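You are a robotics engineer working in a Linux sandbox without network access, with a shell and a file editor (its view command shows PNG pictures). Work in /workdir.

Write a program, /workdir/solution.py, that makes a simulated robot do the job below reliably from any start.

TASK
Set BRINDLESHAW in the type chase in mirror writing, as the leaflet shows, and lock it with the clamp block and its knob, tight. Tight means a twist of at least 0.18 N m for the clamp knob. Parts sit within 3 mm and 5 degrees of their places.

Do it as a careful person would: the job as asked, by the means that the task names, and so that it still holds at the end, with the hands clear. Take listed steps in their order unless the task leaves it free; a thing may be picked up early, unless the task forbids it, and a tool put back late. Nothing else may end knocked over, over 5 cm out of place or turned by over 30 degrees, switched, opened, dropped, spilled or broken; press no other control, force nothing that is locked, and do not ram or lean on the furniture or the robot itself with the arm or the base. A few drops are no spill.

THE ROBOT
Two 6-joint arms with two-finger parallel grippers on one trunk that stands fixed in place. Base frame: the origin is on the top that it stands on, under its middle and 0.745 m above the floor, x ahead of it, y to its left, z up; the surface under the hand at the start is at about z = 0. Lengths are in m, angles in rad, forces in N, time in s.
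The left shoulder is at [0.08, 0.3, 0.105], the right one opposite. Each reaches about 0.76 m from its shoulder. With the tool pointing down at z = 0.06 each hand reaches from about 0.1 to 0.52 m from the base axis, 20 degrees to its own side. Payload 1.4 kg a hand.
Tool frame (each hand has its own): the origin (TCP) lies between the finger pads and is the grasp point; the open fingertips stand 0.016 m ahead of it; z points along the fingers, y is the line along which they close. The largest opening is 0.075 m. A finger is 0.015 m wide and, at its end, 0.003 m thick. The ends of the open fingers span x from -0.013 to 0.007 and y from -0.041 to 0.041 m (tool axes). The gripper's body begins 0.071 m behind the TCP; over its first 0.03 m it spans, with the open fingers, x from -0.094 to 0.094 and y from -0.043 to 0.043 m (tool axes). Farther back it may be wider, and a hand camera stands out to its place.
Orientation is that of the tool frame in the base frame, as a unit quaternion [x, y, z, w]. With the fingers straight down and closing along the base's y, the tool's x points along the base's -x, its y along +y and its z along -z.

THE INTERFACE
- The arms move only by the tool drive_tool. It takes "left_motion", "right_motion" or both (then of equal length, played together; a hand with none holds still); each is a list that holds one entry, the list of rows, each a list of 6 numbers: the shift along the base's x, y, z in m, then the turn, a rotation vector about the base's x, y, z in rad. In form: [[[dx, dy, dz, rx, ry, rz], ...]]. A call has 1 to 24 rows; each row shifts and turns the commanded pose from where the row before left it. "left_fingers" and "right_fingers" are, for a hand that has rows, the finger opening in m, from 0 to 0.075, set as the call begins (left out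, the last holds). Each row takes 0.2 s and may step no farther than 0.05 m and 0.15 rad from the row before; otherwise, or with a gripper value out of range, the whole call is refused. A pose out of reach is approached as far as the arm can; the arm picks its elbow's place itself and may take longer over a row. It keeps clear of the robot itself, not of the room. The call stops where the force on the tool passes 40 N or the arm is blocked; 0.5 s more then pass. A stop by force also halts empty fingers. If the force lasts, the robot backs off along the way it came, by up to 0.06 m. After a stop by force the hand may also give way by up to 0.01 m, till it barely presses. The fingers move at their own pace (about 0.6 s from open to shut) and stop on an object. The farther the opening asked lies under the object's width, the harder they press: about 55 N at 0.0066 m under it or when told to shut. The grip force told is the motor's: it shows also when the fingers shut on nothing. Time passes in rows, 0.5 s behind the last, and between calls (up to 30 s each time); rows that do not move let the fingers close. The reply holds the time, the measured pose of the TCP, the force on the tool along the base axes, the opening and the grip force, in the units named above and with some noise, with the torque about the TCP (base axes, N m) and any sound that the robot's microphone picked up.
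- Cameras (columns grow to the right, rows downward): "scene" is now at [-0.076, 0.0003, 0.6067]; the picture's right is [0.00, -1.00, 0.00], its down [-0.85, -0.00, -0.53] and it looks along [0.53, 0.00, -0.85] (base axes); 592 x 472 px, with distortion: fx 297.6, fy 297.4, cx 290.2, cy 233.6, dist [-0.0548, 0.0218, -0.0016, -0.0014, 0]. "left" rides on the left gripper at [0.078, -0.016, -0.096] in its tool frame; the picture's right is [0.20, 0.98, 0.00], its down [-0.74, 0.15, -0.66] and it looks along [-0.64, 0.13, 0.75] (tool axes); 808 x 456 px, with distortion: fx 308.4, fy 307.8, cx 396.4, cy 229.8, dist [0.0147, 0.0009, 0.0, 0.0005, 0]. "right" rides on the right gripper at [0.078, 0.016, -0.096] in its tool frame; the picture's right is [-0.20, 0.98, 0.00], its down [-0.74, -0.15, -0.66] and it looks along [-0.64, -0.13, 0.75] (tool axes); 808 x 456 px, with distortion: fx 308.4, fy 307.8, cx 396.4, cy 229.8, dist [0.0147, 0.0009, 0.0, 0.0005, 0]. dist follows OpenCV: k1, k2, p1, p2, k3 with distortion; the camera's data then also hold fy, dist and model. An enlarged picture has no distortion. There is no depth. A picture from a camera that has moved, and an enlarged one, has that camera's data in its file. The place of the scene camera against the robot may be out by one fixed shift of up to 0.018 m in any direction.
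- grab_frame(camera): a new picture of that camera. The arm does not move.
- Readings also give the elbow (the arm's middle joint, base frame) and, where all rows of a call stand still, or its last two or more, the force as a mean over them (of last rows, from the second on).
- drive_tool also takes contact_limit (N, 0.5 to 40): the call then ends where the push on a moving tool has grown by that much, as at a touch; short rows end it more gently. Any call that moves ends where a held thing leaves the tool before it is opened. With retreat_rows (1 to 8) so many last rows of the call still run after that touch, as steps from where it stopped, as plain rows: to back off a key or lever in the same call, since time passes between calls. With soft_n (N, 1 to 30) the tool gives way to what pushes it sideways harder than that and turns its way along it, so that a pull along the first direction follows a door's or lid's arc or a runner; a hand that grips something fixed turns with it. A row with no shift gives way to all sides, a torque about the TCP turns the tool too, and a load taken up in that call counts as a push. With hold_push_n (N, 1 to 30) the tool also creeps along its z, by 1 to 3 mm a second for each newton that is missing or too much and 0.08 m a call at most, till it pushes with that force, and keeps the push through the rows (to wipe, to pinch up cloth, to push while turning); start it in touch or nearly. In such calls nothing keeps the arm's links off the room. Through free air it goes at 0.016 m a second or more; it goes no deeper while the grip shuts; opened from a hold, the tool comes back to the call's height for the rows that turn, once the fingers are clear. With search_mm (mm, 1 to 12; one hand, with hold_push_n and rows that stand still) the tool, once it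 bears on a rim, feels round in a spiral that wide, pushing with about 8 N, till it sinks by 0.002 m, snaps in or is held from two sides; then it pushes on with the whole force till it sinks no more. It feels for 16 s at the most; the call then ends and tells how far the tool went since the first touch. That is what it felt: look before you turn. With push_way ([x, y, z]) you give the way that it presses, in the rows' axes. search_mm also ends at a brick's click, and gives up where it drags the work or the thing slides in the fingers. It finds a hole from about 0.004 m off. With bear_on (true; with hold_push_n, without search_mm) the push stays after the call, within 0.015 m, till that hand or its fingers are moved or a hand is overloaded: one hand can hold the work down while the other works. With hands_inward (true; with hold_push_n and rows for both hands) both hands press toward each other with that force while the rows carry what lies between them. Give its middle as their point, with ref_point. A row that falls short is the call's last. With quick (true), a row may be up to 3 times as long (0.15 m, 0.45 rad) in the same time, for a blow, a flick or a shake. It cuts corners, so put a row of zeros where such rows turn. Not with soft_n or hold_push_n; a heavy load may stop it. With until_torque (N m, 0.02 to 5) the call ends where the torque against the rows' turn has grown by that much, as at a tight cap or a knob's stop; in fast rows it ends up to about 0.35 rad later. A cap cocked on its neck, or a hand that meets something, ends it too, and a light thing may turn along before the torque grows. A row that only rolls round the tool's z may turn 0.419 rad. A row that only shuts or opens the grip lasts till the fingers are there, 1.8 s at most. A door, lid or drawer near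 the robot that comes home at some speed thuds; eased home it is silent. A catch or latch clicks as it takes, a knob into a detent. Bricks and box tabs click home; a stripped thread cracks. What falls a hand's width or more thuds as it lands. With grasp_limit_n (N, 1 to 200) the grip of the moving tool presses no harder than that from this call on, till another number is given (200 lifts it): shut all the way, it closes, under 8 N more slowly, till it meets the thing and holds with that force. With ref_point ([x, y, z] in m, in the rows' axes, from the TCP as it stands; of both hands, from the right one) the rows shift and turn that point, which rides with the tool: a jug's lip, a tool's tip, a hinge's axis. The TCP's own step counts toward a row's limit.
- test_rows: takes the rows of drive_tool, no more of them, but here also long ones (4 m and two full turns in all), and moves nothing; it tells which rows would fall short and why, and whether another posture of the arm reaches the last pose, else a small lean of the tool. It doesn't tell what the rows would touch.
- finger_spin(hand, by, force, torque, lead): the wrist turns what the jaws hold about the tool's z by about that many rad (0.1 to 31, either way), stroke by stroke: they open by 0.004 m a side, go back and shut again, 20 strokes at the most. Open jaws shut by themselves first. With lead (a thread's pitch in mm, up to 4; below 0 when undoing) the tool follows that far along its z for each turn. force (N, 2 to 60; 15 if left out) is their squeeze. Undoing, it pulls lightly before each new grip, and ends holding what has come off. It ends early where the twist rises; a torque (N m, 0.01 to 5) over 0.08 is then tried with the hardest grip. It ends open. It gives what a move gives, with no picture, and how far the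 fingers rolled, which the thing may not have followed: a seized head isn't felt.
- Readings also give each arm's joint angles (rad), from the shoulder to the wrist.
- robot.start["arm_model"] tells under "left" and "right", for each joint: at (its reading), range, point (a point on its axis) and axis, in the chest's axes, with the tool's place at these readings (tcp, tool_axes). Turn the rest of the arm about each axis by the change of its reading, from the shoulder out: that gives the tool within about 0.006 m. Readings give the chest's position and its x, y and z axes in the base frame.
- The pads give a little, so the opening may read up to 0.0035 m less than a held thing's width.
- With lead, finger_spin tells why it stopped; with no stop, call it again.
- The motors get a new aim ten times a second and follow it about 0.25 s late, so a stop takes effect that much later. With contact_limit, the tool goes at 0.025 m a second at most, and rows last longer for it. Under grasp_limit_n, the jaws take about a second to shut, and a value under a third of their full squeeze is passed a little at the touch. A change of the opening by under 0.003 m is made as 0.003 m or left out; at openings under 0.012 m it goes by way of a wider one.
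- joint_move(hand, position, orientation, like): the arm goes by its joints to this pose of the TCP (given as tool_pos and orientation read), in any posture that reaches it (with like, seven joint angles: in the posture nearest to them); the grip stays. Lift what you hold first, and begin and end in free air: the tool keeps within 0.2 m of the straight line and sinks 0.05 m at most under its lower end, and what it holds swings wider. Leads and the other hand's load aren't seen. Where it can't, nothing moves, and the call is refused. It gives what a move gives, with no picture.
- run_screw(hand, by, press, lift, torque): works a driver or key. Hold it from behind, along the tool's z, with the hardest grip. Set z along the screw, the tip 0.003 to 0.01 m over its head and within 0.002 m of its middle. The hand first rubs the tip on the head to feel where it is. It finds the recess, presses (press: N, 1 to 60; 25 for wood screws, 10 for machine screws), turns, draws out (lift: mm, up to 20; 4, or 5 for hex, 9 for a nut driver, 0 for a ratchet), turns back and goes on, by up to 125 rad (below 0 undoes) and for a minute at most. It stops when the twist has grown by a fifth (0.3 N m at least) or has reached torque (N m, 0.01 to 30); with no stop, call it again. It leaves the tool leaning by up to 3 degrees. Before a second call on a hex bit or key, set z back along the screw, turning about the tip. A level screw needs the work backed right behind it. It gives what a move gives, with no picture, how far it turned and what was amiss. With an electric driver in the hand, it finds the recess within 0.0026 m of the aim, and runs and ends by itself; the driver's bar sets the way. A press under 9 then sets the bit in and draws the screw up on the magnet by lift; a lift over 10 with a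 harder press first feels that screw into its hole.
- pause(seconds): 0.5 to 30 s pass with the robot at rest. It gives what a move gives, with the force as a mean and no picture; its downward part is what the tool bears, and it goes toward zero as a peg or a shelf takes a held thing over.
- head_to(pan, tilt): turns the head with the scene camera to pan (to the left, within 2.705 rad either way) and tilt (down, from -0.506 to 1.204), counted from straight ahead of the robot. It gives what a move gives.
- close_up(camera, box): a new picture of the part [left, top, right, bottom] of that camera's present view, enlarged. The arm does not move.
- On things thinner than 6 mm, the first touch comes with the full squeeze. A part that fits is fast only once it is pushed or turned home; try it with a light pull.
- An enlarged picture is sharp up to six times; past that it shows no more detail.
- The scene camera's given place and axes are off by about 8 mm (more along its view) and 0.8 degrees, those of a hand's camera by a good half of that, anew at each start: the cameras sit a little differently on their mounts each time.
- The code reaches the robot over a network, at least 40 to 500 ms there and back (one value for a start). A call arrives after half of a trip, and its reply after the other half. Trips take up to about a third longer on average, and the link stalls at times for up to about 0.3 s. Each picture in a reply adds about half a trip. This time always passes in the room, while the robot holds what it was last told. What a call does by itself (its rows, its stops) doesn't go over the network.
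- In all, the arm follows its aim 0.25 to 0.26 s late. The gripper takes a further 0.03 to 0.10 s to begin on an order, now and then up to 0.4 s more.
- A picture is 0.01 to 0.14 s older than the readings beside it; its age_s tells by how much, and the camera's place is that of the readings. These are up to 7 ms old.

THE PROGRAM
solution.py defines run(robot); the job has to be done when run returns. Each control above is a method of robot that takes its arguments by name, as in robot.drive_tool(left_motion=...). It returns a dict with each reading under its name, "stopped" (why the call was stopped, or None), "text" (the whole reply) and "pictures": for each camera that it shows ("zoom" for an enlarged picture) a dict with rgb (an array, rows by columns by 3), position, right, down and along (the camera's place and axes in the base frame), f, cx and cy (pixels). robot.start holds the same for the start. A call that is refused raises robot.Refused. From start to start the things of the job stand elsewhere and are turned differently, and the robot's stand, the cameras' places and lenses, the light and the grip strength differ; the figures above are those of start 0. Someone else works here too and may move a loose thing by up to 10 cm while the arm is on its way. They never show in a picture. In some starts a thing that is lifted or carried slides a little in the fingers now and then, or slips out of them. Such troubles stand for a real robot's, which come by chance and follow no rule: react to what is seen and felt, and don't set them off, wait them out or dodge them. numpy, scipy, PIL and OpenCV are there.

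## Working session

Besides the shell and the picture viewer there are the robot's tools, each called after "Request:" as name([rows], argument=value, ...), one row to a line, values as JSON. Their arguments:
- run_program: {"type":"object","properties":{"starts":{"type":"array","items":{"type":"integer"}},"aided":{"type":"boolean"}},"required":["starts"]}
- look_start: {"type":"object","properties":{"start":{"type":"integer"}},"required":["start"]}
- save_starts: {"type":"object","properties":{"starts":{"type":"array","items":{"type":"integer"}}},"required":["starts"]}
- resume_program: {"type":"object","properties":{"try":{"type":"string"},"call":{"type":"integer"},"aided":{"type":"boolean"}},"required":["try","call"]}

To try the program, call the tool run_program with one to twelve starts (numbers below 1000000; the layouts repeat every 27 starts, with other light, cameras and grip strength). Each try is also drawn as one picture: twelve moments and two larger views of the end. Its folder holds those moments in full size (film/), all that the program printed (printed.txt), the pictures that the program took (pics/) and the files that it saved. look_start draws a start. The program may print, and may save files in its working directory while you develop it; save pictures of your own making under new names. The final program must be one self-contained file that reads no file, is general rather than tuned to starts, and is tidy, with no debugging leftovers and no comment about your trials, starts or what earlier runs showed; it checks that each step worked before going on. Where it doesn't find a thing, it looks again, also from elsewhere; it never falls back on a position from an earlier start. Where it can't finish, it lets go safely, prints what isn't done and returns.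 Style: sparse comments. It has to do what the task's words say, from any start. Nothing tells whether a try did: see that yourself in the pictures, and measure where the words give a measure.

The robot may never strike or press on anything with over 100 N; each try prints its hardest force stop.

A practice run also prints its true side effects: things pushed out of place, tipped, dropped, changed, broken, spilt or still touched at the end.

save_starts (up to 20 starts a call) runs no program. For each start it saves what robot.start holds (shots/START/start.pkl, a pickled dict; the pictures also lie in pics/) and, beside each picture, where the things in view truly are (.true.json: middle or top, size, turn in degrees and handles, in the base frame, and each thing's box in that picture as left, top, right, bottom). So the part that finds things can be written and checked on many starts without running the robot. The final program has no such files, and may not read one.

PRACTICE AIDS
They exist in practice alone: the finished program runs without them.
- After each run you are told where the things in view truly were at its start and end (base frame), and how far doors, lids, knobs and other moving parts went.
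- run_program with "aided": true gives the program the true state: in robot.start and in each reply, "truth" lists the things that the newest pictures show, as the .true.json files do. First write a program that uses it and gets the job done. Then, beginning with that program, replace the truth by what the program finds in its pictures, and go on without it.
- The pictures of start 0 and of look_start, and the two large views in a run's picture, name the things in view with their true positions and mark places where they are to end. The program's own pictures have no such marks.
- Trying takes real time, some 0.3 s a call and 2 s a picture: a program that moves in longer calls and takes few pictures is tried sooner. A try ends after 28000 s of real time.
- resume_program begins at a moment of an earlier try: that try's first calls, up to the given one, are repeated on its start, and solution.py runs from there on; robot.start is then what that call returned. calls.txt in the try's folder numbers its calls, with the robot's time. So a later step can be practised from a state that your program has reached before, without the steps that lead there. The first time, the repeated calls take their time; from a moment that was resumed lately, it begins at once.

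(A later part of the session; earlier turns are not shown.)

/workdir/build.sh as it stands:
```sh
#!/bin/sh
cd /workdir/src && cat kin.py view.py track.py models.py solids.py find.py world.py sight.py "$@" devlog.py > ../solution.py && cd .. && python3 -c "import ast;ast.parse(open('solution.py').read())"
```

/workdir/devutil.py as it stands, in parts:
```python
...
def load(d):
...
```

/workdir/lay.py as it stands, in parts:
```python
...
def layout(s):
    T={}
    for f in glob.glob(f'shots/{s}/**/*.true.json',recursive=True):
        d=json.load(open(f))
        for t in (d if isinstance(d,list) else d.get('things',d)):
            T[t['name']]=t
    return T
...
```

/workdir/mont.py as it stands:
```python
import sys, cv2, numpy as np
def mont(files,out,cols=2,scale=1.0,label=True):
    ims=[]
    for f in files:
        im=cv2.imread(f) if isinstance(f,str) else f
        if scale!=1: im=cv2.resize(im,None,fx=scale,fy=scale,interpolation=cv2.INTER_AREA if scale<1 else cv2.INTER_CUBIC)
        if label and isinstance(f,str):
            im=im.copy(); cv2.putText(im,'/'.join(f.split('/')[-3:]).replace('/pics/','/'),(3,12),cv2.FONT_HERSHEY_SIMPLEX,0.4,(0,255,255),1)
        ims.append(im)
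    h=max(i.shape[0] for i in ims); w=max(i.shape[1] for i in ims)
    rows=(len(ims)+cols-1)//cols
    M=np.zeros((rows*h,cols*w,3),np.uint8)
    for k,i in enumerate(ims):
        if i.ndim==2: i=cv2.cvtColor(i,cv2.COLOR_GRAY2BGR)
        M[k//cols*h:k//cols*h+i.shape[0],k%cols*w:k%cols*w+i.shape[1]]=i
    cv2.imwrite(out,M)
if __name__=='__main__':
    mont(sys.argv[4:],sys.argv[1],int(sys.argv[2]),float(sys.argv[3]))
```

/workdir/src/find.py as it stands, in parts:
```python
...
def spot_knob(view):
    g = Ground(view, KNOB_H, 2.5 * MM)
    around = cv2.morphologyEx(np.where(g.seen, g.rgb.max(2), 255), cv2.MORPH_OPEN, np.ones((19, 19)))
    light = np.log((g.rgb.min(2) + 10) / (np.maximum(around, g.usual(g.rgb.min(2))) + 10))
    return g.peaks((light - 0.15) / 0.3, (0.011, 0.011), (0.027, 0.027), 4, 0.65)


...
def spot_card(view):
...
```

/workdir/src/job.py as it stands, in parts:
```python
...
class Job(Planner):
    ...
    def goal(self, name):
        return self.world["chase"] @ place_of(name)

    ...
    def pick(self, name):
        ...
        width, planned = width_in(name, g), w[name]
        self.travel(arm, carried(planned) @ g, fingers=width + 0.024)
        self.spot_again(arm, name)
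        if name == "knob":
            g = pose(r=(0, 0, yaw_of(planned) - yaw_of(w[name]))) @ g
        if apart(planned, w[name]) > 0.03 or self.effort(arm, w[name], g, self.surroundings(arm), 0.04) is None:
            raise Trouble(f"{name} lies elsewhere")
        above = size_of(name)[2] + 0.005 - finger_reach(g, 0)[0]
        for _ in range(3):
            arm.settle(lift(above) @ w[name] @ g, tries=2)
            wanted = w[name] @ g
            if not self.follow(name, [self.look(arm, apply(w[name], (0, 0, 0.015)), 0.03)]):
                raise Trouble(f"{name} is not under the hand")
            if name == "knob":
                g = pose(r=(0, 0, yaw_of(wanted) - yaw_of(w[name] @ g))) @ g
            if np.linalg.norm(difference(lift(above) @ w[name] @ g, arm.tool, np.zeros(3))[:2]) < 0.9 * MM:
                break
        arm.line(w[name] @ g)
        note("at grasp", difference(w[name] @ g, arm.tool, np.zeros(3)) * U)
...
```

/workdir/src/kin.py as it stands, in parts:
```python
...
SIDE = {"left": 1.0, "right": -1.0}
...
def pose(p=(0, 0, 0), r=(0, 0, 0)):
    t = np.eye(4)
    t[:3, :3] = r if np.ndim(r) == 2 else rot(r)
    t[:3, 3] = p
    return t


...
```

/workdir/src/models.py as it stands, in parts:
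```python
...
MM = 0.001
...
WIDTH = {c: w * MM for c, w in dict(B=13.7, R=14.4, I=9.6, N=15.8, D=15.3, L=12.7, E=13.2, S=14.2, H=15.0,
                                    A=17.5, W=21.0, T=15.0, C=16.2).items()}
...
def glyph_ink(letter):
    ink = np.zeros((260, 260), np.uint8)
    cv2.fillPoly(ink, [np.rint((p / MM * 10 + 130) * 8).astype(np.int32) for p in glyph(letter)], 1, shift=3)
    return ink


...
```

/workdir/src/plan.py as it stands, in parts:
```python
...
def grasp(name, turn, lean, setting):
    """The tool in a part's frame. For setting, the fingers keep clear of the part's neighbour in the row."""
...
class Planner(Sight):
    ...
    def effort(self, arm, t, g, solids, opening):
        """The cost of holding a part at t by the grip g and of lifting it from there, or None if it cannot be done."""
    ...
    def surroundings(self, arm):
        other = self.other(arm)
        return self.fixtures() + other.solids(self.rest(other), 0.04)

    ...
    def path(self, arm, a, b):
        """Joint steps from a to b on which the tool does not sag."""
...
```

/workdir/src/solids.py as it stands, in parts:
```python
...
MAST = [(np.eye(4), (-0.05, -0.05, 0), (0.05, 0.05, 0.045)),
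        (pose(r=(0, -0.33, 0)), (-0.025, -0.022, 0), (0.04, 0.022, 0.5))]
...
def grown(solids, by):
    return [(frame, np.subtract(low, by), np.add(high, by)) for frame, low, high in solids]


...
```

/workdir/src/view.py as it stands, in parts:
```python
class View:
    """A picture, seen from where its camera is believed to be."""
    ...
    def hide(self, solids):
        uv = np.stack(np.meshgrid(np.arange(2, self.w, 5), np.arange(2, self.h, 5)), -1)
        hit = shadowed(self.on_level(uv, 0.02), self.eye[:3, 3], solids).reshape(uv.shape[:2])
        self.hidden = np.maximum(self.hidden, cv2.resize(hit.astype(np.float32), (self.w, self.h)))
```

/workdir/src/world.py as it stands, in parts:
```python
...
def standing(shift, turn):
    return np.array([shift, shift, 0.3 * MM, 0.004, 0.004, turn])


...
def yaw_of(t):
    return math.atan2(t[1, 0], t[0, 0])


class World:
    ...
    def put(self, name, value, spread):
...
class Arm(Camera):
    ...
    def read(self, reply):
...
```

View /workdir/v/a.png

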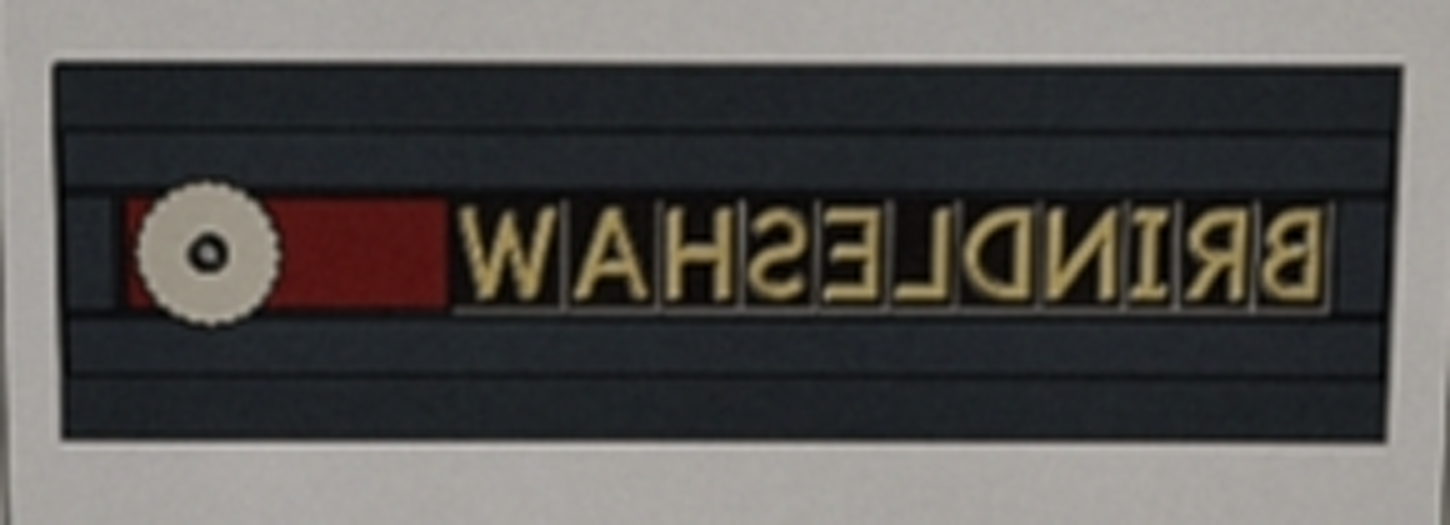

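```bash
cd /workdir; cat > an19.py <<'E'
import cv2,numpy as np
exec(open('dev.py').read())
im=cv2.imread('runs/002_start0/pics/006_zoom.png').astype(np.float32)
g=im.mean(2)
# subpixel outer edges
def cross(prof,lo,hi):
    th=(prof[:3].mean()+prof[-3:].mean())/2
    s=np.sign(prof-th); i=np.where(s[:-1]!=s[1:])[0][0]
    return i+(th-prof[i])/(prof[i+1]-prof[i])
L=[(240+cross(g[y,240:254],0,0),y) for y in range(332,400,3)]
R=[(506+cross(g[y,506:521],0,0),y) for y in range(332,400,3)]
T=[(x,321+cross(g[321:335,x],0,0)) for x in range(255,505,10)]
B=[(x,396+cross(g[396:410,x],0,0)) for x in range(255,505,10)]
def line(P):
    vx,vy,x,y=cv2.fitLine(np.float32(P),cv2.DIST_HUBER,0,.01,.01).ravel(); return np.cross([x,y,1],[x+vx,y+vy,1])
l,r,t,b=map(line,(L,R,T,B))
c=[np.cross(*p) for p in ((l,t),(r,t),(r,b),(l,b))]; c=np.float32([p[:2]/p[2] for p in c]); print(c, np.linalg.norm(c[1]-c[0])/np.linalg.norm(c[2]-c[1]))
S=10
for ext in (0.0,0.3):
  dst=np.float32([(-124.5-ext,34.9+ext),(124.5+ext,34.9+ext),(124.5+ext,-34.9-ext),(-124.5-ext,-34.9-ext)])
  H=cv2.getPerspectiveTransform(c,np.float32(np.c_[dst[:,0]+130,40-dst[:,1]]*S))
  w=cv2.warpPerspective(im,H,(260*S,80*S),flags=cv2.INTER_CUBIC)
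  gold=(w[...,2]-w[...,0])
  x=113.42; out=[]
  for k,ch in enumerate("BRINDLESHAW"):
    x0=x-WIDTH[ch]*1e3/2; x-=WIDTH[ch]*1e3
    ink=cv2.GaussianBlur(np.float32(glyph_ink(ch))[::-1],(0,0),6)
    hw=int(WIDTH[ch]*1e4/2)
    ink=np.ascontiguousarray(ink[30:230,130-hw:130+hw])
    j=int((x0+130)*S); reg=np.ascontiguousarray(w[280:520,j-hw-60:j+hw+60,1])
    m=cv2.matchTemplate(reg,ink,cv2.TM_CCOEFF_NORMED); i,jj=np.unravel_index(m.argmax(),m.shape)
    out.append((ch,round(x0-((j-60+jj)/S-130),2),round(float(m.max()),2)))
  print(out)
  red=(w[330:470,:,2]-w[330:470,:,1]).mean(0); idx=np.where(red>red.max()/2)[0]; print('red',idx.min()/S-130,idx.max()/S-130)
  kn=(w[...,0]>90)&(np.abs(np.arange(2600)-330)<200)&(np.abs(np.arange(800)-400)<200)[:,None]; yy,xx=np.nonzero(kn); print('knob',xx.mean()/S-130,40-yy.mean()/S)
E
python3 an19.py
```

```text
[[244.6752 326.688 ]
 [515.2506 327.6871]
 [511.8198 403.1605]
 [246.7714 402.6428]] 3.5813718
[('B', np.float64(1.57), 0.9), ('R', np.float64(1.62), 0.91), ('I', np.float64(2.12), 0.92), ('N', np.float64(2.02), 0.95), ('D', np.float64(2.07), 0.95), ('L', np.float64(2.07), 0.94), ('E', np.float64(2.42), 0.92), ('S', np.float64(2.22), 0.88), ('H', np.float64(2.52), 0.96), ('A', np.float64(2.37), 0.94), ('W', np.float64(2.52), 0.96)]
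red -83.0 -52.099999999999994
knob -96.33972628777799 -0.11257048723309993
[('B', np.float64(1.37), 0.9), ('R', np.float64(1.42), 0.91), ('I', np.float64(1.92), 0.92), ('N', np.float64(1.82), 0.95), ('D', np.float64(1.97), 0.95), ('L', np.float64(1.97), 0.94), ('E', np.float64(2.32), 0.92), ('S', np.float64(2.22), 0.89), ('H', np.float64(2.52), 0.96), ('A', np.float64(2.47), 0.94), ('W', np.float64(2.62), 0.96)]
red -83.2 -52.3
knob -96.57465471489166 -0.11670532188303184
```

```bash
cd /workdir; cat dev.py devutil.py; cat feas.py | head -60; cat lay.py; python3 lay.py
```

```text
from devutil import *
import time
from mont import mont
for f in 'kin view track models solids find'.split():
    if os.path.exists(f'src/{f}.py'): exec(compile(open(f'src/{f}.py').read(),f'src/{f}.py','exec'))
class Cam:
    def __init__(s,pic):
        u,_,v=np.linalg.svd(np.column_stack([pic['right'],pic['down'],pic['along']])); s.eye=pose(pic['position'],u@v)
def tpose(t): return pose((*t['centre'][:2],t['foot_top_z'][0]),(0,0,math.radians(t['yaw'])))
def short(n):
    n=n.split(); return n[1].upper() if n[0]=='letter' else n[0] if n[-1]=='tray' else n[-1]
def qof(r,h): return np.delete(r[h+'_joint angles'],2)
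def mkview(p,card=None,grow=0.025):
    v=View(p,Cam(p)); r=p['read']; S=grown(MAST,0.012)
    for h in SIDE:
        A=arm_solids(h,qof(r,h),r[h+'_gripper_width'])
        if h==p['cam']:
            v.hidden=finger_mask(v,v.eye@inv(nominal_lens(h)),r[h+'_gripper_width']); A=A[:5]
        S+=grown(A,grow)
    if card is not None: S+=grown(card_solids(card),0.005)
    v.hide(S); return v
def alltruth(d):
    T={}
    for n,name,args,r in load(d):
        for t in r.get('truth') or []: T[short(t['name'])]=tpose(t)
    return T
STARTS=[27,28,29,30,31,32,33,34,35,36,38,39]

def cardof(s):
    d=f'runs/010_start{s}'; F=[]
    for p in shots(d):
        if p['kind']=='scene': F+=spot_card(mkview(p,None,0.012))
    return sorted(F,key=lambda f:-f[0])
import pickle,glob,os,re,sys,cv2,numpy as np
sys.path.insert(0,'/workdir/src')
np.set_printoptions(precision=4, suppress=True, linewidth=170)
def rundir(d):
    if isinstance(d,int): return glob.glob(f'/workdir/runs/{d:03d}_*')[0]
    return d
class Pic(dict):
    def __missing__(self,k):
        if k=='rgb': return cv2.imread(self['file'])[:,:,::-1].copy()
        raise KeyError(k)
def load(d):
    d=rundir(d); L=[]
    with open(d+'/log.pkl','rb') as f:
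        while True:
            try: L.append(pickle.load(f))
            except Exception: break
    files=sorted(glob.glob(d+'/pics/*.png'),key=lambda p:int(os.path.basename(p).split('_')[0]))
    rest=[f for f in files if not os.path.basename(f).startswith('000_')]
    k=0
    for n,name,args,r in L:
        for c in list(r.get('pictures',{})):
            r['pictures'][c]=Pic(r['pictures'][c])
            if name=='start': r['pictures'][c]['file']=f'{d}/pics/000_{c}.png'
            elif k<len(rest): r['pictures'][c]['file']=rest[k]; k+=1
    return L
def shots(d):
    """pictures with the latest readings"""
    out=[]; last=None; truth={}; note=None
    for n,name,args,r in load(d):
        if name=='note': note=args
        if 't' in r: last=r
        for t in r.get('truth') or []: truth[t['name']]=t
        for c,p in r.get('pictures',{}).items():
            p.update(n=n,cam=args.get('camera',c),kind=c,read=last,truth=dict(truth),args=args,note=note); out.append(p)
    return out
exec(open('calib0.py').read())
from lay import layout
GRID={'left':dict(E=(-75,27),T=(-25,27),H=(25,27),R=(75,27),A=(-50,-27),I=(0,-27),W=(50,-27)),'right':dict(S=(-75,27),D=(-25,27),L=(25,27),C=(75,27),N=(-25,-27),B=(25,-27))}
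def P(t): return pose((*t['centre'][:2],0),(0,0,math.radians(t['yaw'])))
def full(s):
    T=layout(s); out={}
    if not T: return out
    for n,k in (('type chase','chase'),('clamp block','block'),('clamp knob','knob'),('leaflet','leaflet')):
        if n in T: out[k]=P(T[n])
    for side,g in GRID.items():
        tr=None
        for c,xy in g.items():
            n=f'letter {c.lower()} type'
            if n in T: tr=P(T[n])@pose((-xy[0]*MM,-xy[1]*MM,0))
        if side+' type tray' in T: tr=P(T[side+' type tray'])
        if tr is not None:
            out[side]=tr
            for c,xy in g.items(): out[c]=tr@pose((xy[0]*MM,xy[1]*MM,0.004))
    return out
def ok(hand,t,m=0.09):
    q=inverse(hand,t)
    return q is not None and (q>Q_LOW+m).all() and (q<Q_HIGH-m).all() and q[2]>0.55
def grip(flip,lean,z=0.027,across=0):
    # flip 0: camera on +x of the part
    return pose((0,0,z),rot((0,0,flip*math.pi+across*math.pi/2))@rot((math.pi,0,0))@rot((0,lean,0)))
if __name__=='__main__':
  print(grip(0,-0.35))
  for s in range(20):
    W=full(s)
    if not W: continue
    line=''
    x=0.1134
    for c in 'BRINDLESHAW':
        x-=WIDTH[c]+0.0002; G=W['chase']@pose((x+WIDTH[c]/2,0,FLOOR))
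        def opts(T,f,l): return [h for h in SIDE if all(ok(h,pose((0,0,dz))@T@grip(f,l)) for dz in (0,0.04))]
        place={(h,f,l) for f in (0,1) for l in (0,-0.35,0.2) for h in opts(G,f,l)}
        pick={(h,f,l) for f in (0,1) for l in (0,-0.35,0.2) for h in opts(W[c],f,l)} if c in W else None
        good=lambda S:''.join(k for k,t in (('a',lambda o:o[1]==0),('b',lambda o:o[1]==1 and o[2]==-0.35)) if any(t(o) for o in S))
        line+=f" {c}:{good(place):2s}/{good(place&pick) if pick is not None else '?':2s}{'!' if pick is not None and not pick else ' '}"
    print(f'{s:2d}',line, [ (k,np.round(W[k][:2,3],2).tolist()) for k in ('left','right') if k in W])
import json,glob,numpy as np,pickle
def layout(s):
    T={}
    for f in glob.glob(f'shots/{s}/**/*.true.json',recursive=True):
        d=json.load(open(f))
        for t in (d if isinstance(d,list) else d.get('things',d)):
            T[t['name']]=t
    return T
if __name__=='__main__':
    for s in range(20):
        T=layout(s)
        if not T: continue
        print(s,' | '.join(f"{n.split()[0] if 'tray' in n else n.split()[-1]} {T[n]['centre'][0]:.3f},{T[n]['centre'][1]:.3f} {T[n]['yaw']:.0f}" for n in T if 'letter' not in n))
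0 chase 0.193,0.120 -75 | block 0.419,-0.031 20 | knob 0.241,-0.074 82 | left 0.363,0.270 -91
1 chase 0.231,-0.091 1 | block 0.132,0.071 114 | knob 0.317,0.020 -156 | left 0.310,0.232 -70
2 chase 0.326,-0.223 61 | block 0.139,-0.247 60 | knob 0.326,-0.439 116 | leaflet 0.569,-0.267 -98
3 chase 0.226,-0.002 34 | block 0.413,-0.100 -58 | knob -0.005,-0.146 95 | left 0.382,0.299 -91
4 chase 0.165,0.035 -102 | block 0.392,0.167 -85 | knob 0.141,-0.154 81 | right 0.368,-0.266 -103 | left 0.228,0.345 -80
5 chase 0.169,0.123 -134 | block 0.343,0.056 -63 | knob 0.173,0.292 -5 | left 0.352,0.419 -92
6 chase 0.209,-0.102 -144 | block 0.165,0.065 100 | knob 0.113,-0.427 -96 | right 0.326,-0.431 -85
7 chase 0.243,0.211 -82 | block 0.427,0.262 -117 | knob 0.379,0.164 48 | leaflet 0.588,0.197 -89 | left 0.226,0.492 -74 | right 0.157,-0.052 -87
8 chase 0.182,-0.065 -114 | block 0.438,-0.122 42 | knob 0.310,-0.030 25 | right 0.295,-0.341 -113
9 chase 0.420,-0.113 -91 | block 0.323,-0.163 -168 | knob 0.410,-0.343 -68 | leaflet 0.573,-0.171 -89 | right 0.233,-0.508 -63
11 chase 0.217,-0.189 96 | block 0.355,-0.231 -93 | knob 0.403,-0.417 -30 | leaflet 0.586,-0.171 -93
12 chase 0.183,0.163 -99 | block 0.388,0.330 -108 | knob 0.305,0.061 63 | leaflet 0.548,0.276 -96
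13 chase 0.173,0.123 -2 | block 0.296,0.230 143 | knob 0.376,0.059 51 | leaflet 0.532,0.305 -92 | left 0.293,0.414 -71
14 chase 0.188,-0.101 163 | block 0.408,-0.263 85 | right 0.270,-0.429 -88
15 chase 0.151,0.075 -100 | block 0.402,0.206 151 | knob 0.353,0.143 -129 | right 0.321,-0.281 -56 | left 0.251,0.396 -95 | leaflet 0.576,0.062 -89
16 chase 0.226,-0.178 -96 | block 0.408,-0.015 142 | knob 0.449,-0.453 -21 | leaflet 0.560,-0.200 -89
17 chase 0.216,-0.021 109 | block 0.288,0.149 -152 | knob 0.414,-0.050 1 | left 0.325,0.327 -74
18 chase 0.245,-0.218 124 | knob 0.060,-0.094 -91 | right 0.170,0.113 79 | left 0.092,-0.532 94
19 chase 0.237,-0.241 -129 | block 0.108,-0.010 132 | knob 0.412,-0.427 138 | leaflet 0.575,-0.114 -93 | left 0.343,0.052 -87
```

```bash
cd /workdir; cat > offline.py <<'E'
"""Planning without the simulator: ideal arms, true places."""
import pickle,sys,os,time,glob,json
import numpy as np
from lay import layout
np.set_printoptions(precision=3, suppress=True, linewidth=170)
for f in 'kin view track models solids find world sight plan job'.split():
    exec(compile(open(f'src/{f}.py').read(),f'src/{f}.py','exec'))
U=np.array([1e3]*3+[57.3]*3)
VERB=[False]
def note(*a):
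    if VERB[0]: print('   ',*a)
def show(*a): pass
def check(*a): pass
GRID={'left':dict(E=(-75,27),T=(-25,27),H=(25,27),R=(75,27),A=(-50,-27),I=(0,-27),W=(50,-27)),'right':dict(S=(-75,27),D=(-25,27),L=(25,27),C=(75,27),N=(-25,-27),B=(25,-27))}
def P(t): return pose((*t['centre'][:2],0),(0,0,math.radians(t['yaw'])))
def merged(s):
    T=layout(s)
    for d in glob.glob('runs/*_start*'):
        if int(d.split('start')[1])%27==s and os.path.exists(d+'/log.pkl'):
            first={}
            with open(d+'/log.pkl','rb') as f:
                while True:
                    try: n,name,args,r=pickle.load(f)
                    except Exception: break
                    if n>70: break
                    for t in r.get('truth') or []: first.setdefault(t['name'],t)
            for k,t in first.items(): T.setdefault(k,t)
    return T
def full(s):
    T=merged(s); out={}
    for n,k in (('type chase','chase'),('clamp block','block'),('clamp knob','knob'),('leaflet','card')):
        if n in T: out[k]=P(T[n])
    for side,g in GRID.items():
        tr=None
        for c,xy in g.items():
            n=f'letter {c.lower()} type'
            if n in T: tr=P(T[n])@pose((-xy[0]*MM,-xy[1]*MM,0))
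        if tr is not None:
            for c,xy in g.items(): out[c]=tr@pose((xy[0]*MM,xy[1]*MM,0.004))
    return out
def layouts():
    if not os.path.exists('layouts.pkl'):
        pickle.dump({s:full(s) for s in range(27)},open('layouts.pkl','wb'))
    return {s:W for s,W in pickle.load(open('layouts.pkl','rb')).items() if 'chase' in W}
class Fake:
    def __init__(s): s.start=pickle.load(open('shots/0/start.pkl','rb'))
def make(W,cls=None):
    j=(cls or Job)(Fake())
    for k,t in W.items(): j.world.put(k,t,standing(0.001,0.01))
    return j
E
python3 - <<'E'
exec(open('offline.py').read())
for s,W in layouts().items(): print(s,[k for k in ('card','block','knob','B','R') if k not in W], W['card'][:2,3] if 'card' in W else '')
print(pickle.load(open('cards.pkl','rb')).keys())
E
```

```text
0 ['card'] 
1 ['card'] 
2 [] [ 0.569 -0.267]
3 ['card'] 
4 [] [ 0.571 -0.04 ]
5 ['card'] 
6 [] [ 0.581 -0.184]
7 [] [0.588 0.197]
8 ['card'] 
9 [] [ 0.573 -0.171]
11 [] [ 0.586 -0.171]
12 [] [0.548 0.276]
13 [] [0.532 0.305]
14 ['card', 'knob'] 
15 [] [0.576 0.062]
16 [] [ 0.56 -0.2 ]
17 ['card'] 
18 [] [-0.143 -0.286]
19 [] [ 0.575 -0.114]
dict_keys([27, 28, 29, 30, 31, 32, 33, 34, 35, 36, 38, 39])
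```

```bash
cd /workdir; OMP_NUM_THREADS=1 python3 - <<'E'
exec(open('offline.py').read())
L=pickle.load(open('layouts.pkl','rb')); C=pickle.load(open('cards.pkl','rb'))
for s in (0,1,3,5,8):
    c=C[27+s]; c=c[0][1] if isinstance(c,list) else c[1] if isinstance(c,tuple) else c
    L[s]['card']=c; print(s,c[:2,3],yaw_of(c))
for s in (14,17):
    st=pickle.load(open(f'shots/{s}/start.pkl','rb')); f=Fake(); f.start=st; j=Job(f)
    pic=st['pictures']['scene']; u,_,v=np.linalg.svd(np.column_stack([pic["right"], pic["down"], pic["along"]])); j.head.told=pose(pic['position'],u@v)
    v=View(pic,j.head); v.hide(grown(MAST+[x for a in j.arms for x in a.solids()],0.012))
    r=spot_card(v); print(s,[(a,t[:2,3],yaw_of(t)) for a,t in r])
    if r: L[s]['card']=r[0][1]
    if s==14: print([(a,t[:2,3]) for a,t in spot_knob(v)])
L[14]['knob']=pose((0.33,-0.1,0))
pickle.dump(L,open('layouts.pkl','wb'))
E
cat > an20.py <<'E'
exec(open('offline.py').read())
for s,W in layouts().items():
    j=make(W); line=f'{s:2d} stud {j.goal("knob")[:2,3]} '
    for arm in j.arms:
        solids,g=j.surroundings(arm),grasp('knob',0,0,True)
        t0=j.goal('knob'); 
        if not np.linalg.norm(t0[:2,3]-(0.06,0.3*SIDE[arm.name]))<0.55: continue
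        head=math.atan2(t0[1,3]-0.3*SIDE[arm.name],t0[0,3]-0.06)
        row=''
        for k in range(-12,12):
            t=pose(t0[:3,3],(0,0,head+math.pi+k*math.pi/12))
            e=j.effort(arm,t,g,solids,0.04)
            row+='.' if e is None else str(min(9,int(e*5)))
        line+=f' {arm.name[0]} r={np.linalg.norm(t0[:2,3]-(0.06,0.3*SIDE[arm.name])):.3f} {row}'
    print(line)
E
OMP_NUM_THREADS=1 python3 an20.py
```

```text
0 [0.597 0.111] -1.5681145352432855
1 [0.605 0.053] -1.5505437287263264
3 [0.603 0.034] -1.5727777810185837
5 [0.581 0.106] -1.53215305184896
8 [ 0.601 -0.072] -1.5231771246622183
14 [(np.float32(0.5896772), array([ 0.602, -0.198]), -1.596643654263102)]
[(0.918125569820404, array([ 0.805, -0.093])), (0.8109144568443298, array([ 0.803, -0.31 ])), (0.7297368049621582, array([ 0.6  , -0.378]))]
17 [(np.float32(0.7961114), array([0.549, 0.046]), -1.5732938959215728)]
 0 stud [0.168 0.214]  l r=0.138 ....30001.......10003... r r=0.525 ........................
 1 stud [ 0.134 -0.093]  l r=0.400 ....30000000100000003... r r=0.220 ....10000000000000001...
 2 stud [ 0.279 -0.308]  r r=0.219 ....10000000000000001...
 3 stud [ 0.145 -0.057]  l r=0.367 ....30000000000000003... r r=0.258 ....20000000000000002...
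 4 stud [0.185 0.13 ]  l r=0.211 ....10000000000000001... r r=0.448 .....0123.......3210....
 5 stud [0.237 0.193]  l r=0.207 ....10000000000000001... r r=0.524 ........................
 6 stud [ 0.288 -0.045]  l r=0.413 ....30000112221100003... r r=0.342 ....30000000000000003...
 7 stud [0.229 0.308]  l r=0.170 ....00000033233000000...
 8 stud [0.222 0.024]  l r=0.320 ....30000000000000003... r r=0.362 ....30000000000000003...
 9 stud [ 0.422 -0.016]  l r=0.480 .....6.............5.... r r=0.460 .....35...........24....
11 stud [ 0.227 -0.286]  r r=0.168 ....00000133233100000...
12 stud [0.198 0.259]  l r=0.144 ....100003.....300001...
13 stud [0.076 0.126]  l r=0.174 ....00001022122000001... r r=0.427 .....000123755631000....
14 stud [ 0.281 -0.13 ]  l r=0.483 ........................ r r=0.279 ....20000000000000002...
15 stud [0.168 0.171]  l r=0.168 ....00000133233100000... r r=0.483 ........................
16 stud [ 0.236 -0.081]  l r=0.420 ....30001122222110003... r r=0.281 ....20000000000000002...
17 stud [ 0.248 -0.113]  l r=0.454 .....123.........321.... r r=0.265 ....20000000000000002...
18 stud [ 0.3   -0.299]  r r=0.240 ....20000000000000002...
19 stud [ 0.298 -0.165]  l r=0.523 ........................ r r=0.274 ....20000000000000002...
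```

```bash
cd /workdir; cat src/parts.py; cat > src/parts.py <<'E'

PARTS = ["block", "knob"]
E
python3 - <<'E'
import re
s=open('src/job.py').read()
s=s.replace('''        for _ in range(3):
            r = self.robot.finger_spin(hand=arm.name, by=20, lead=1.0, torque=0.3)
            note(r["text"][:400])''','''        for by in (2, 6, 15, 20, 20):
            r = self.robot.finger_spin(hand=arm.name, by=by, lead=1.0, torque=0.3)
            note(r["text"])''')
open('src/job.py','w').write(s)
E
./build.sh plan.py job.py parts.py
```

```text
PARTS = ["B", "R", "I", "block", "knob"]
```

Request:
run_program(starts=[1,17], aided=true)

```text
start 1: the program ran to its end; ended at 330 s after 186 calls; force stops 0; side effects: none; picture: runs/013_start1/film.png
truly, at the start (base frame, m): type chase middle [0.231, -0.091, 0.02], turned 1.0 degrees; letter b type middle [0.206, -0.336, 0.016], turned -99.0 degrees; letter r type middle [0.361, 0.171, 0.016], turned -70.0 degrees; letter i type middle [0.285, 0.223, 0.016], turned -70.0 degrees; letter n type middle [0.214, -0.287, 0.016], turned -99.0 degrees; letter d type middle [0.267, -0.295, 0.016], turned -99.0 degrees; letter l type middle [0.26, -0.344, 0.016], turned -99.0 degrees; letter e type middle [0.31, 0.312, 0.016], turned -70.0 degrees; letter s type middle [0.275, -0.246, 0.016], turned -99.0 degrees; letter h type middle [0.344, 0.218, 0.016], turned -70.0 degrees; letter a type middle [0.268, 0.27, 0.016], turned -70.0 degrees; letter w type middle [0.302, 0.176, 0.016], turned -70.0 degrees; clamp block middle [0.132, 0.071, 0.011], turned 114.0 degrees; clamp knob middle [0.317, 0.02, 0.009], turned -156.0 degrees; letter t type middle [0.327, 0.265, 0.016], turned -70.0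 degrees; left type tray middle [0.31, 0.232, 0.006], turned -70.0 degrees
truly, at the end (base frame, m): type chase middle [0.231, -0.091, 0.02], turned 1.0 degrees; letter b type middle [0.206, -0.336, 0.016], turned -99.0 degrees; letter r type middle [0.361, 0.171, 0.016], turned -70.0 degrees; letter i type middle [0.285, 0.223, 0.016], turned -70.0 degrees; letter n type middle [0.214, -0.287, 0.016], turned -99.0 degrees; letter d type middle [0.267, -0.295, 0.016], turned -99.0 degrees; letter l type middle [0.26, -0.344, 0.016], turned -99.0 degrees; letter e type middle [0.31, 0.312, 0.016], turned -70.0 degrees; letter s type middle [0.275, -0.246, 0.016], turned -99.0 degrees; letter h type middle [0.344, 0.218, 0.016], turned -70.0 degrees; letter a type middle [0.268, 0.27, 0.016], turned -70.0 degrees; letter w type middle [0.302, 0.176, 0.016], turned -70.0 degrees; clamp block middle [0.149, -0.093, 0.023], turned 2.0 degrees; clamp knob middle [0.157, -0.18, 0.009], turned -36.0 degrees; letter c type middle [0.252, -0.394, 0.016], turned -99.0 degrees; right type tray middle [0.237, -0.316, 0.006], turned -99.0 degrees
knob: knob is not between the fingers
real seconds 217 cpu 35 calls 186

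start 17: the program ran to its end; ended at 452 s after 136 calls; force stops 0; side effects: ty chase is still touched; picture: runs/013_start17/film.png
truly, at the start (base frame, m): type chase middle [0.216, -0.021, 0.02], turned 109.0 degrees; letter b type middle [0.222, -0.314, 0.016], turned -99.0 degrees; letter r type middle [0.371, 0.262, 0.016], turned -74.0 degrees; letter i type middle [0.299, 0.32, 0.016], turned -74.0 degrees; letter n type middle [0.23, -0.265, 0.016], turned -99.0 degrees; letter d type middle [0.283, -0.274, 0.016], turned -99.0 degrees; letter l type middle [0.275, -0.323, 0.016], turned -99.0 degrees; letter e type middle [0.331, 0.407, 0.016], turned -74.0 degrees; letter s type middle [0.291, -0.224, 0.016], turned -99.0 degrees; letter h type middle [0.358, 0.31, 0.016], turned -74.0 degrees; letter a type middle [0.286, 0.368, 0.016], turned -74.0 degrees; letter w type middle [0.313, 0.272, 0.016], turned -74.0 degrees; clamp block middle [0.288, 0.149, 0.011], turned -152.0 degrees; clamp knob middle [0.414, -0.05, 0.009], turned 1.0 degrees; letter t type middle [0.345, 0.359, 0.016], turned -74.0 degrees; left type tray middle [0.325, 0.327, 0.006], turned -74.0 degrees
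truly, at the end (base frame, m): type chase middle [0.183, -0.372, 0.084], turned 122.0 degrees; letter b type middle [0.237, -0.384, 0.016], turned -82.0 degrees; letter r type middle [0.371, 0.262, 0.016], turned -74.0 degrees; letter i type middle [0.299, 0.32, 0.016], turned -74.0 degrees; letter n type middle [0.231, -0.335, 0.016], turned -82.0 degrees; letter d type middle [0.284, -0.328, 0.016], turned -83.0 degrees; letter l type middle [0.291, -0.377, 0.016], turned -83.0 degrees; letter e type middle [0.331, 0.407, 0.016], turned -74.0 degrees; letter s type middle [0.278, -0.279, 0.016], turned -82.0 degrees; letter h type middle [0.358, 0.31, 0.016], turned -74.0 degrees; letter a type middle [0.286, 0.368, 0.016], turned -74.0 degrees; letter w type middle [0.313, 0.272, 0.016], turned -74.0 degrees; clamp block middle [0.219, -0.429, 0.13], turned 123.0 degrees; clamp knob middle [0.217, -0.43, 0.159], turned -134.0 degrees; letter c type middle [0.297, -0.427, 0.016], turned -83.0 degrees; right type tray middle [0.261, -0.357, 0.006], turned -82.0 degrees
real seconds 250 cpu 31 calls 136
```

```bash
cd /workdir; for s in 1 17; do echo == $s; grep -v "truth\|verify\|NEW\|contrast\|settle" runs/013_start$s/notes.txt | awk '/knob/{p=1} /direct knob/{q=1} q' | cut -c1-700; done
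```

```text
== 1
114 direct knob right 0.24 [ 3.0 -0.8 -0.0]
114 route left 0 34 0.025
116 route right 0 28 0.025
119 follow knob 0.74 81 [-0.6  2.9  2.0  0.7  0.5 -0.5]
122 follow knob 0.94 81 [0.4 2.0 1.4 0.4 0.4 0.1]
125 follow knob 0.95 81 [-0.1  0.3  0.4  0.1  0.2  0.1]
128 follow knob 0.95 81 [0.3 0.6 0.1 0.1 0.1 0.0]
129 at grasp [27.2  8.2  2.9 -0.2 -0.0  9.9]
130 gripped 0.021 0.1
130 TROUBLE knob is not between the fingers
132 direct knob right 0.27 [ 3.0 -0.8 -0.0]
132 route right 0 3 0.025
134 follow knob 0.95 82 [-6.0  0.2  0.7  0.1  0.6 -1.6]
137 follow knob 0.94 82 [-1.6  0.9  0.7  0.3 -0.1 -0.0]
140 follow knob 0.94 82 [-1.2 -0.3  0.2 -0.1  0.0 -0.0]
143 follow knob 0.95 82 [-0.9  0.3  0.1  0.2 -0.0  0.2]
144 at grasp [20.7  4.7  1.9 -0.1  0.0  8.0]
145 gripped 0.0254 41.9
147 held knob 0.79 67 [-1.0  1.3  0.5  0.5  0.2  0.1]
147 route right 0 21 0.025
150 follow chase 0.71 330 [ 2.6  1.1  2.2 -0.3  0.6 -0.3]
151 held knob 0.71 67 [ 0.1 -0.1  0.1 -0.0 -0.1 -0.0]
155 held knob 0.76 66 [ 0.0  0.0 -0.1 -0.0  0.0 -0.1]
156 follow chase 0.7 327 [ 1.3  0.7  1.2 -0.4  0.4 -0.1]
156 IN CHASE [ 20.9 -26.6   6.4  -0.8   0.1 -92.0] [ 0.5 -0.7  1.1]
160 held knob 0.72 66 [ 0.2 -0.0  0.1  0.0 -0.3 -0.2]
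161 follow chase 0.73 323 [ 0.8  0.2  0.8 -0.3  0.3 -0.2]
161 IN CHASE [ 21.0 -23.5   6.2  -0.8  -0.3 -92.1] [ 0.1 -1.0  0.7]
165 held knob 0.67 66 [-0.0 -0.0 -0.0 -0.1  0.1  0.1]
166 follow chase 0.74 317 [ 0.8  0.5  0.6 -0.1  0.2 -0.2]
166 IN CHASE [ 18.5 -19.4   6.5  -0.8  -0.1 -91.5] [0.3 0.2 0.6]
170 held knob 0.68 66 [ 0.0 -0.0  0.0 -0.0  0.0 -0.0]
171 follow chase 0.73 319 [ 0.6  0.4  0.7 -0.1  0.1 -0.1]
171 IN CHASE [ 18.3 -18.8   4.9  -0.9  -0.2 -91.0] [ 0.5 -1.1  0.3]
173 held knob 0.72 66 [-0.1  0.0 -0.0  0.0  0.1 -0.0]
173 follow chase 0.69 131 [ 0.1 -0.2  1.0 -0.3  0.1 -0.1]
173 IN CHASE [ 19.8 -15.5  -0.6  -0.6  -0.1 -90.8] [1.0 0.2 0.9]
174 t: 310.6
left_tool_pos: [0.1763, 0.4392, 0.169]
left_orientation: [-0.431, 0.902, -0.01, -0.01]
left_force: [0.8, 0.1, 0.5]
left_mean force: [0.14, 0.2, 0.09]
left_ft_torque: [0.02, -0.02, 0.0]
left_gripper_width: 0.0302
left_grip_force: 0.0
left_joint angles: [-0.885, -0.141, 0.0, 1.785, 1.522, 1.562, 0.007]
left_elbow: [0.0488, 0.287, 0.3659]
right_tool_pos: [0.1441, -0.1457, 0.0474]
right_orientation: [0.395, 0.917, -0.046, -0.024]
right_force: [0.1, 0.2, 0.4]
right_mean force: [0.1, -0.02, 0.41]
right_ft_torque: [-0.01, 0.02, 0.02]
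right_gripper_width: 0.0
right_grip_force: 0.0
right_joint angles: [0.806, -0.265, 0.0, 2.374, 1.136, 1.559, 1.621]
right_elbow: [0.026, -0.336, 0.3599]
chest position: [0.0, 0.0001, 0.105]
chest axes: [[1.0, 0.0, 0.0], [0.0, 1.0, 0.0], [0.0, 0.0, 1.0]]
head pan, tilt: [0.798, 1.051]
fingers rolled: 1.745
strokes: 2
stopped: the grip shut on nothing
175 tool in chase [-91.4 -41.8  46.4]
176 t: 313.2
left_tool_pos: [0.1763, 0.4392, 0.169]
left_orientation: [-0.431, 0.902, -0.01, -0.01]
left_force: [0.6, 0.3, 0.2]
left_mean force: [0.31, 0.09, -0.05]
left_ft_torque: [0.03, -0.01, -0.03]
left_gripper_width: 0.0302
left_grip_force: 0.1
left_joint angles: [-0.885, -0.141, 0.0, 1.785, 1.522, 1.562, 0.007]
left_elbow: [0.0488, 0.287, 0.3659]
right_tool_pos: [0.1441, -0.1458, 0.0473]
right_orientation: [0.395, 0.917, -0.046, -0.024]
right_force: [0.8, 0.4, 0.1]
right_mean force: [0.24, 0.08, 0.32]
right_ft_torque: [-0.01, 0.05, 0.0]
right_gripper_width: 0.0
right_grip_force: 0.0
right_joint angles: [0.806, -0.265, 0.0, 2.374, 1.136, 1.559, 1.621]
right_elbow: [0.0259, -0.335, 0.3599]
chest position: [0.0, 0.0001, 0.105]
chest axes: [[1.0, 0.0, 0.0], [0.0, 1.0, 0.0], [0.0, 0.0, 1.0]]
head pan, tilt: [0.798, 1.051]
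fingers rolled: 0.0
strokes: 0
stopped: the jaws are shut, and hold nothing
177 tool in chase [-91.3 -41.9  46.3]
178 t: 315.8
left_tool_pos: [0.1763, 0.4392, 0.169]
left_orientation: [-0.431, 0.902, -0.01, -0.01]
left_force: [-0.1, 0.4, 0.4]
left_mean force: [0.24, 0.3, -0.01]
left_ft_torque: [0.02, 0.0, 0.02]
left_gripper_width: 0.0302
left_grip_force: 0.1
left_joint angles: [-0.885, -0.141, 0.0, 1.785, 1.524, 1.56, 0.007]
left_elbow: [0.0488, 0.287, 0.3659]
right_tool_pos: [0.1441, -0.1458, 0.0473]
right_orientation: [0.395, 0.917, -0.046, -0.024]
right_force: [0.4, 0.2, 0.8]
right_mean force: [0.28, 0.19, 0.53]
right_ft_torque: [-0.02, 0.05, 0.01]
right_gripper_width: 0.0
right_grip_force: 0.2
right_joint angles: [0.806, -0.265, 0.0, 2.374, 1.136, 1.559, 1.621]
right_elbow: [0.0259, -0.335, 0.3599]
chest position: [0.0, 0.0001, 0.105]
chest axes: [[1.0, 0.0, 0.0], [0.0, 1.0, 0.0], [0.0, 0.0, 1.0]]
head pan, tilt: [0.798, 1.051]
fingers rolled: 0.0
strokes: 0
stopped: the jaws are shut, and hold nothing
179 tool in chase [-91.3 -41.9  46.3]
180 t: 318.5
left_tool_pos: [0.1763, 0.4392, 0.169]
left_orientation: [-0.431, 0.902, -0.01, -0.01]
left_force: [0.6, -0.9, -0.2]
left_mean force: [0.06, 0.16, 0.01]
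left_ft_torque: [0.03, 0.01, 0.01]
left_gripper_width: 0.0302
left_grip_force: 0.1
left_joint angles: [-0.885, -0.141, 0.0, 1.785, 1.524, 1.56, 0.007]
left_elbow: [0.0488, 0.287, 0.3659]
right_tool_pos: [0.144, -0.1459, 0.0472]
right_orientation: [0.395, 0.917, -0.046, -0.024]
right_force: [0.3, -0.4, 0.7]
right_mean force: [0.19, 0.12, 0.58]
right_ft_torque: [-0.01, 0.02, 0.0]
right_gripper_width: 0.0
right_grip_force: 0.1
right_joint angles: [0.806, -0.265, 0.0, 2.374, 1.136, 1.559, 1.621]
right_elbow: [0.0259, -0.335, 0.3599]
chest position: [0.0, 0.0001, 0.105]
chest axes: [[1.0, 0.0, 0.0], [0.0, 1.0, 0.0], [0.0, 0.0, 1.0]]
head pan, tilt: [0.798, 1.051]
fingers rolled: 0.0
strokes: 0
stopped: the jaws are shut, and hold nothing
181 tool in chase [-91.4 -42.0  46.3]
182 t: 321.2
left_tool_pos: [0.1763, 0.4392, 0.169]
left_orientation: [-0.431, 0.902, -0.01, -0.01]
left_force: [-0.2, -0.1, -1.2]
left_mean force: [0.3, 0.27, 0.05]
left_ft_torque: [0.06, 0.02, 0.0]
left_gripper_width: 0.0302
left_grip_force: 0.0
left_joint angles: [-0.885, -0.141, 0.0, 1.785, 1.524, 1.56, 0.007]
left_elbow: [0.0488, 0.287, 0.3659]
right_tool_pos: [0.144, -0.1459, 0.0472]
right_orientation: [0.395, 0.917, -0.046, -0.024]
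right_force: [-0.3, 0.9, 1.1]
right_mean force: [0.12, 0.16, 0.44]
right_ft_torque: [0.0, 0.02, 0.03]
right_gripper_width: 0.0
right_grip_force: 0.0
right_joint angles: [0.806, -0.265, 0.0, 2.374, 1.136, 1.559, 1.621]
right_elbow: [0.0259, -0.335, 0.3599]
chest position: [0.0, 0.0001, 0.105]
chest axes: [[1.0, 0.0, 0.0], [0.0, 1.0, 0.0], [0.0, 0.0, 1.0]]
head pan, tilt: [0.798, 1.051]
fingers rolled: 0.0
strokes: 0
stopped: the jaws are shut, and hold nothing
183 tool in chase [-91.4 -42.0  46.3]
184 route right 0 26 0.025
== 17
97 direct knob right 0.37 [ 2.2 -2.2 -0.0]
97 route left 0 30 0.025
99 route right 1 32 0.025
102 follow knob 0.96 82 [-1.1  3.3 -1.0  0.7  0.0 -0.1]
105 follow knob 0.95 82 [-0.2  1.1  0.6  0.3 -0.2 -0.1]
108 follow knob 0.95 82 [-0.2  0.5  0.1  0.2 -0.0  0.0]
110 follow knob 0.95 82 [-0.2  0.4  0.0  0.2 -0.1  0.1]
111 at grasp [ 0.0 -0.1 -1.1  0.1 -0.3  0.3]
112 gripped 0.0277 54.3
114 held knob 0.82 68 [ 0.3  0.1  0.3  0.2 -0.0 -0.3]
114 route right 0 13 0.025
117 follow chase 0.75 687 [ 2.2 -2.4  3.4 -0.4 -0.3 -0.6]
118 held knob 0.93 68 [-0.0  0.0 -0.0  0.1  0.2  0.2]
120 held knob 0.95 68 [-0.0 -0.1  0.0 -0.1  0.1 -0.0]
121 follow chase 0.74 646 [ 0.5  0.0  0.1  0.1  0.1 -0.2]
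121 IN CHASE [  -0.1   -0.2   10.4    0.3    0.1 -150.0] [ 0.0 -0.7  1.1]
123 held knob 0.93 68 [ 0.0  0.0 -0.0 -0.3 -0.1  0.3]
123 follow chase 0.77 188 [ 0.4  0.1  0.6  0.2 -0.0 -0.2]
123 IN CHASE [   0.7   -1.3    4.0    0.1   -0.1 -149.7] [-0.1  1.1  3.8]
124 t: 242.3
left_tool_pos: [0.1801, 0.4548, 0.1719]
left_orientation: [-0.422, 0.906, 0.002, 0.037]
left_force: [-0.3, 0.3, 0.0]
left_mean force: [0.34, 0.53, 0.02]
left_ft_torque: [0.0, -0.02, -0.01]
left_gripper_width: 0.0302
left_grip_force: 0.0
left_joint angles: [-0.925, -0.166, 0.0, 1.78, 1.461, 1.539, -0.052]
left_elbow: [0.0461, 0.2812, 0.365]
right_tool_pos: [0.2486, -0.0941, 0.0518]
right_orientation: [0.546, 0.836, 0.047, 0.015]
right_force: [0.2, 0.2, 1.1]
right_mean force: [-0.53, 0.17, 1.02]
right_ft_torque: [-0.04, 0.03, 0.05]
right_gripper_width: 0.0749
right_grip_force: 0.0
right_joint angles: [0.675, -0.072, 0.0, 2.201, 0.915, 1.569, 1.833]
right_elbow: [0.0611, -0.2989, 0.3679]
chest position: [0.0001, 0.0001, 0.1049]
chest axes: [[1.0, 0.0, 0.0], [0.0, 1.0, 0.0], [0.0, 0.0, 1.0]]
head pan, tilt: [0.798, 1.051]
fingers rolled: 1.798
strokes: 5
125 tool in chase [-96.8  -3.0  44.7]
126 t: 321.5
left_tool_pos: [0.1798, 0.4545, 0.1721]
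left_orientation: [-0.423, 0.906, 0.001, 0.036]
left_force: [-0.4, -0.5, -0.1]
left_mean force: [0.2, 0.12, -0.01]
left_ft_torque: [-0.01, 0.0, -0.03]
left_gripper_width: 0.0302
left_grip_force: 0.1
left_joint angles: [-0.925, -0.166, 0.0, 1.78, 1.463, 1.541, -0.051]
left_elbow: [0.0461, 0.2812, 0.365]
right_tool_pos: [0.2506, -0.093, 0.0467]
right_orientation: [0.628, 0.777, 0.052, -0.001]
right_force: [2.3, 0.1, 3.1]
right_mean force: [1.19, 0.22, 3.21]
right_ft_torque: [-0.01, -0.13, 0.13]
right_gripper_width: 0.037
right_grip_force: 13.6
right_joint angles: [0.67, -0.087, 0.0, 2.243, 0.885, 1.545, 2.032]
right_elbow: [0.058, -0.302, 0.3679]
chest position: [0.0001, 0.0001, 0.1049]
chest axes: [[1.0, 0.0, 0.0], [0.0, 1.0, 0.0], [0.0, 0.0, 1.0]]
head pan, tilt: [0.798, 1.051]
fingers rolled: 0.035
strokes: 2
stopped: the grip shut on nothing
127 tool in chase [-96.1  -5.4  38.7]
128 t: 382.9
left_tool_pos: [0.1797, 0.4543, 0.1722]
left_orientation: [-0.424, 0.905, 0.002, 0.036]
left_force: [-0.6, 0.1, 0.1]
left_mean force: [0.14, -0.03, -0.09]
left_ft_torque: [-0.01, 0.01, 0.01]
left_gripper_width: 0.0302
left_grip_force: 0.0
left_joint angles: [-0.925, -0.168, 0.0, 1.78, 1.463, 1.541, -0.051]
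left_elbow: [0.0461, 0.2812, 0.365]
right_tool_pos: [0.2495, -0.0956, 0.0463]
right_orientation: [0.476, 0.878, 0.039, 0.012]
right_force: [-0.7, -0.3, -0.3]
right_mean force: [-0.92, -0.12, 0.43]
right_ft_torque: [-0.04, 0.06, 0.03]
right_gripper_width: 0.075
right_grip_force: 0.0
right_joint angles: [0.66, -0.023, 0.0, 2.171, 0.911, 1.562, 1.655]
right_elbow: [0.071, -0.291, 0.3689]
chest position: [0.0001, 0.0001, 0.1049]
chest axes: [[1.0, 0.0, 0.0], [0.0, 1.0, 0.0], [0.0, 0.0, 1.0]]
head pan, tilt: [0.798, 1.051]
fingers rolled: 0.192
strokes: 2
129 tool in chase [-98.2  -3.3  40.6]
130 t: 440.8
left_tool_pos: [0.1796, 0.4543, 0.1724]
left_orientation: [-0.424, 0.905, 0.002, 0.036]
left_force: [-0.3, -0.1, -0.6]
left_ft_torque: [0.0, -0.02, -0.01]
left_gripper_width: 0.0302
left_grip_force: 0.0
left_joint angles: [-0.925, -0.168, 0.0, 1.78, 1.463, 1.541, -0.049]
left_elbow: [0.0461, 0.2812, 0.365]
right_tool_pos: [0.2545, -0.0935, 0.037]
right_orientation: [0.63, 0.775, 0.055, 0.005]
right_force: [0.1, 1.7, 0.4]
right_ft_torque: [-0.05, -0.06, 0.12]
right_gripper_width: 0.0602
right_grip_force: 9.6
right_joint angles: [0.668, -0.07, 0.0, 2.267, 0.836, 1.557, 2.035]
right_elbow: [0.0609, -0.2991, 0.3682]
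chest position: [0.0001, 0.0001, 0.1049]
chest axes: [[1.0, 0.0, 0.0], [0.0, 1.0, 0.0], [0.0, 0.0, 1.0]]
head pan, tilt: [0.798, 1.051]
fingers rolled: 0.052
strokes: 3
stopped: the arm has no room for the strokes
131 tool in chase [-97.8  -8.8  28.9]
132 t: 441.9
left_tool_pos: [0.1797, 0.4543, 0.1724]
left_orientation: [-0.423, 0.905, 0.001, 0.036]
left_force: [0.2, 0.3, 0.5]
left_ft_torque: [0.0, -0.01, 0.01]
left_gripper_width: 0.0302
left_grip_force: 0.2
left_joint angles: [-0.925, -0.168, 0.0, 1.78, 1.463, 1.541, -0.049]
left_elbow: [0.0461, 0.2812, 0.365]
right_tool_pos: [0.2497, -0.0938, 0.0382]
right_orientation: [0.615, 0.787, 0.05, 0.001]
right_force: [1.8, 0.4, 1.5]
right_ft_torque: [-0.03, 0.15, 0.2]
right_gripper_width: 0.0478
right_grip_force: 13.6
right_joint angles: [0.67, -0.073, 0.0, 2.265, 0.852, 1.55, 1.998]
right_elbow: [0.061, -0.3001, 0.3681]
chest position: [0.0001, 0.0001, 0.1049]
chest axes: [[1.0, 0.0, 0.0], [0.0, 1.0, 0.0], [0.0, 0.0, 1.0]]
head pan, tilt: [0.798, 1.051]
fingers rolled: 0.0
strokes: 0
stopped: the grip shut on nothing
133 tool in chase [-96.6  -4.2  30.6]
134 route right 0 28 0.025
```

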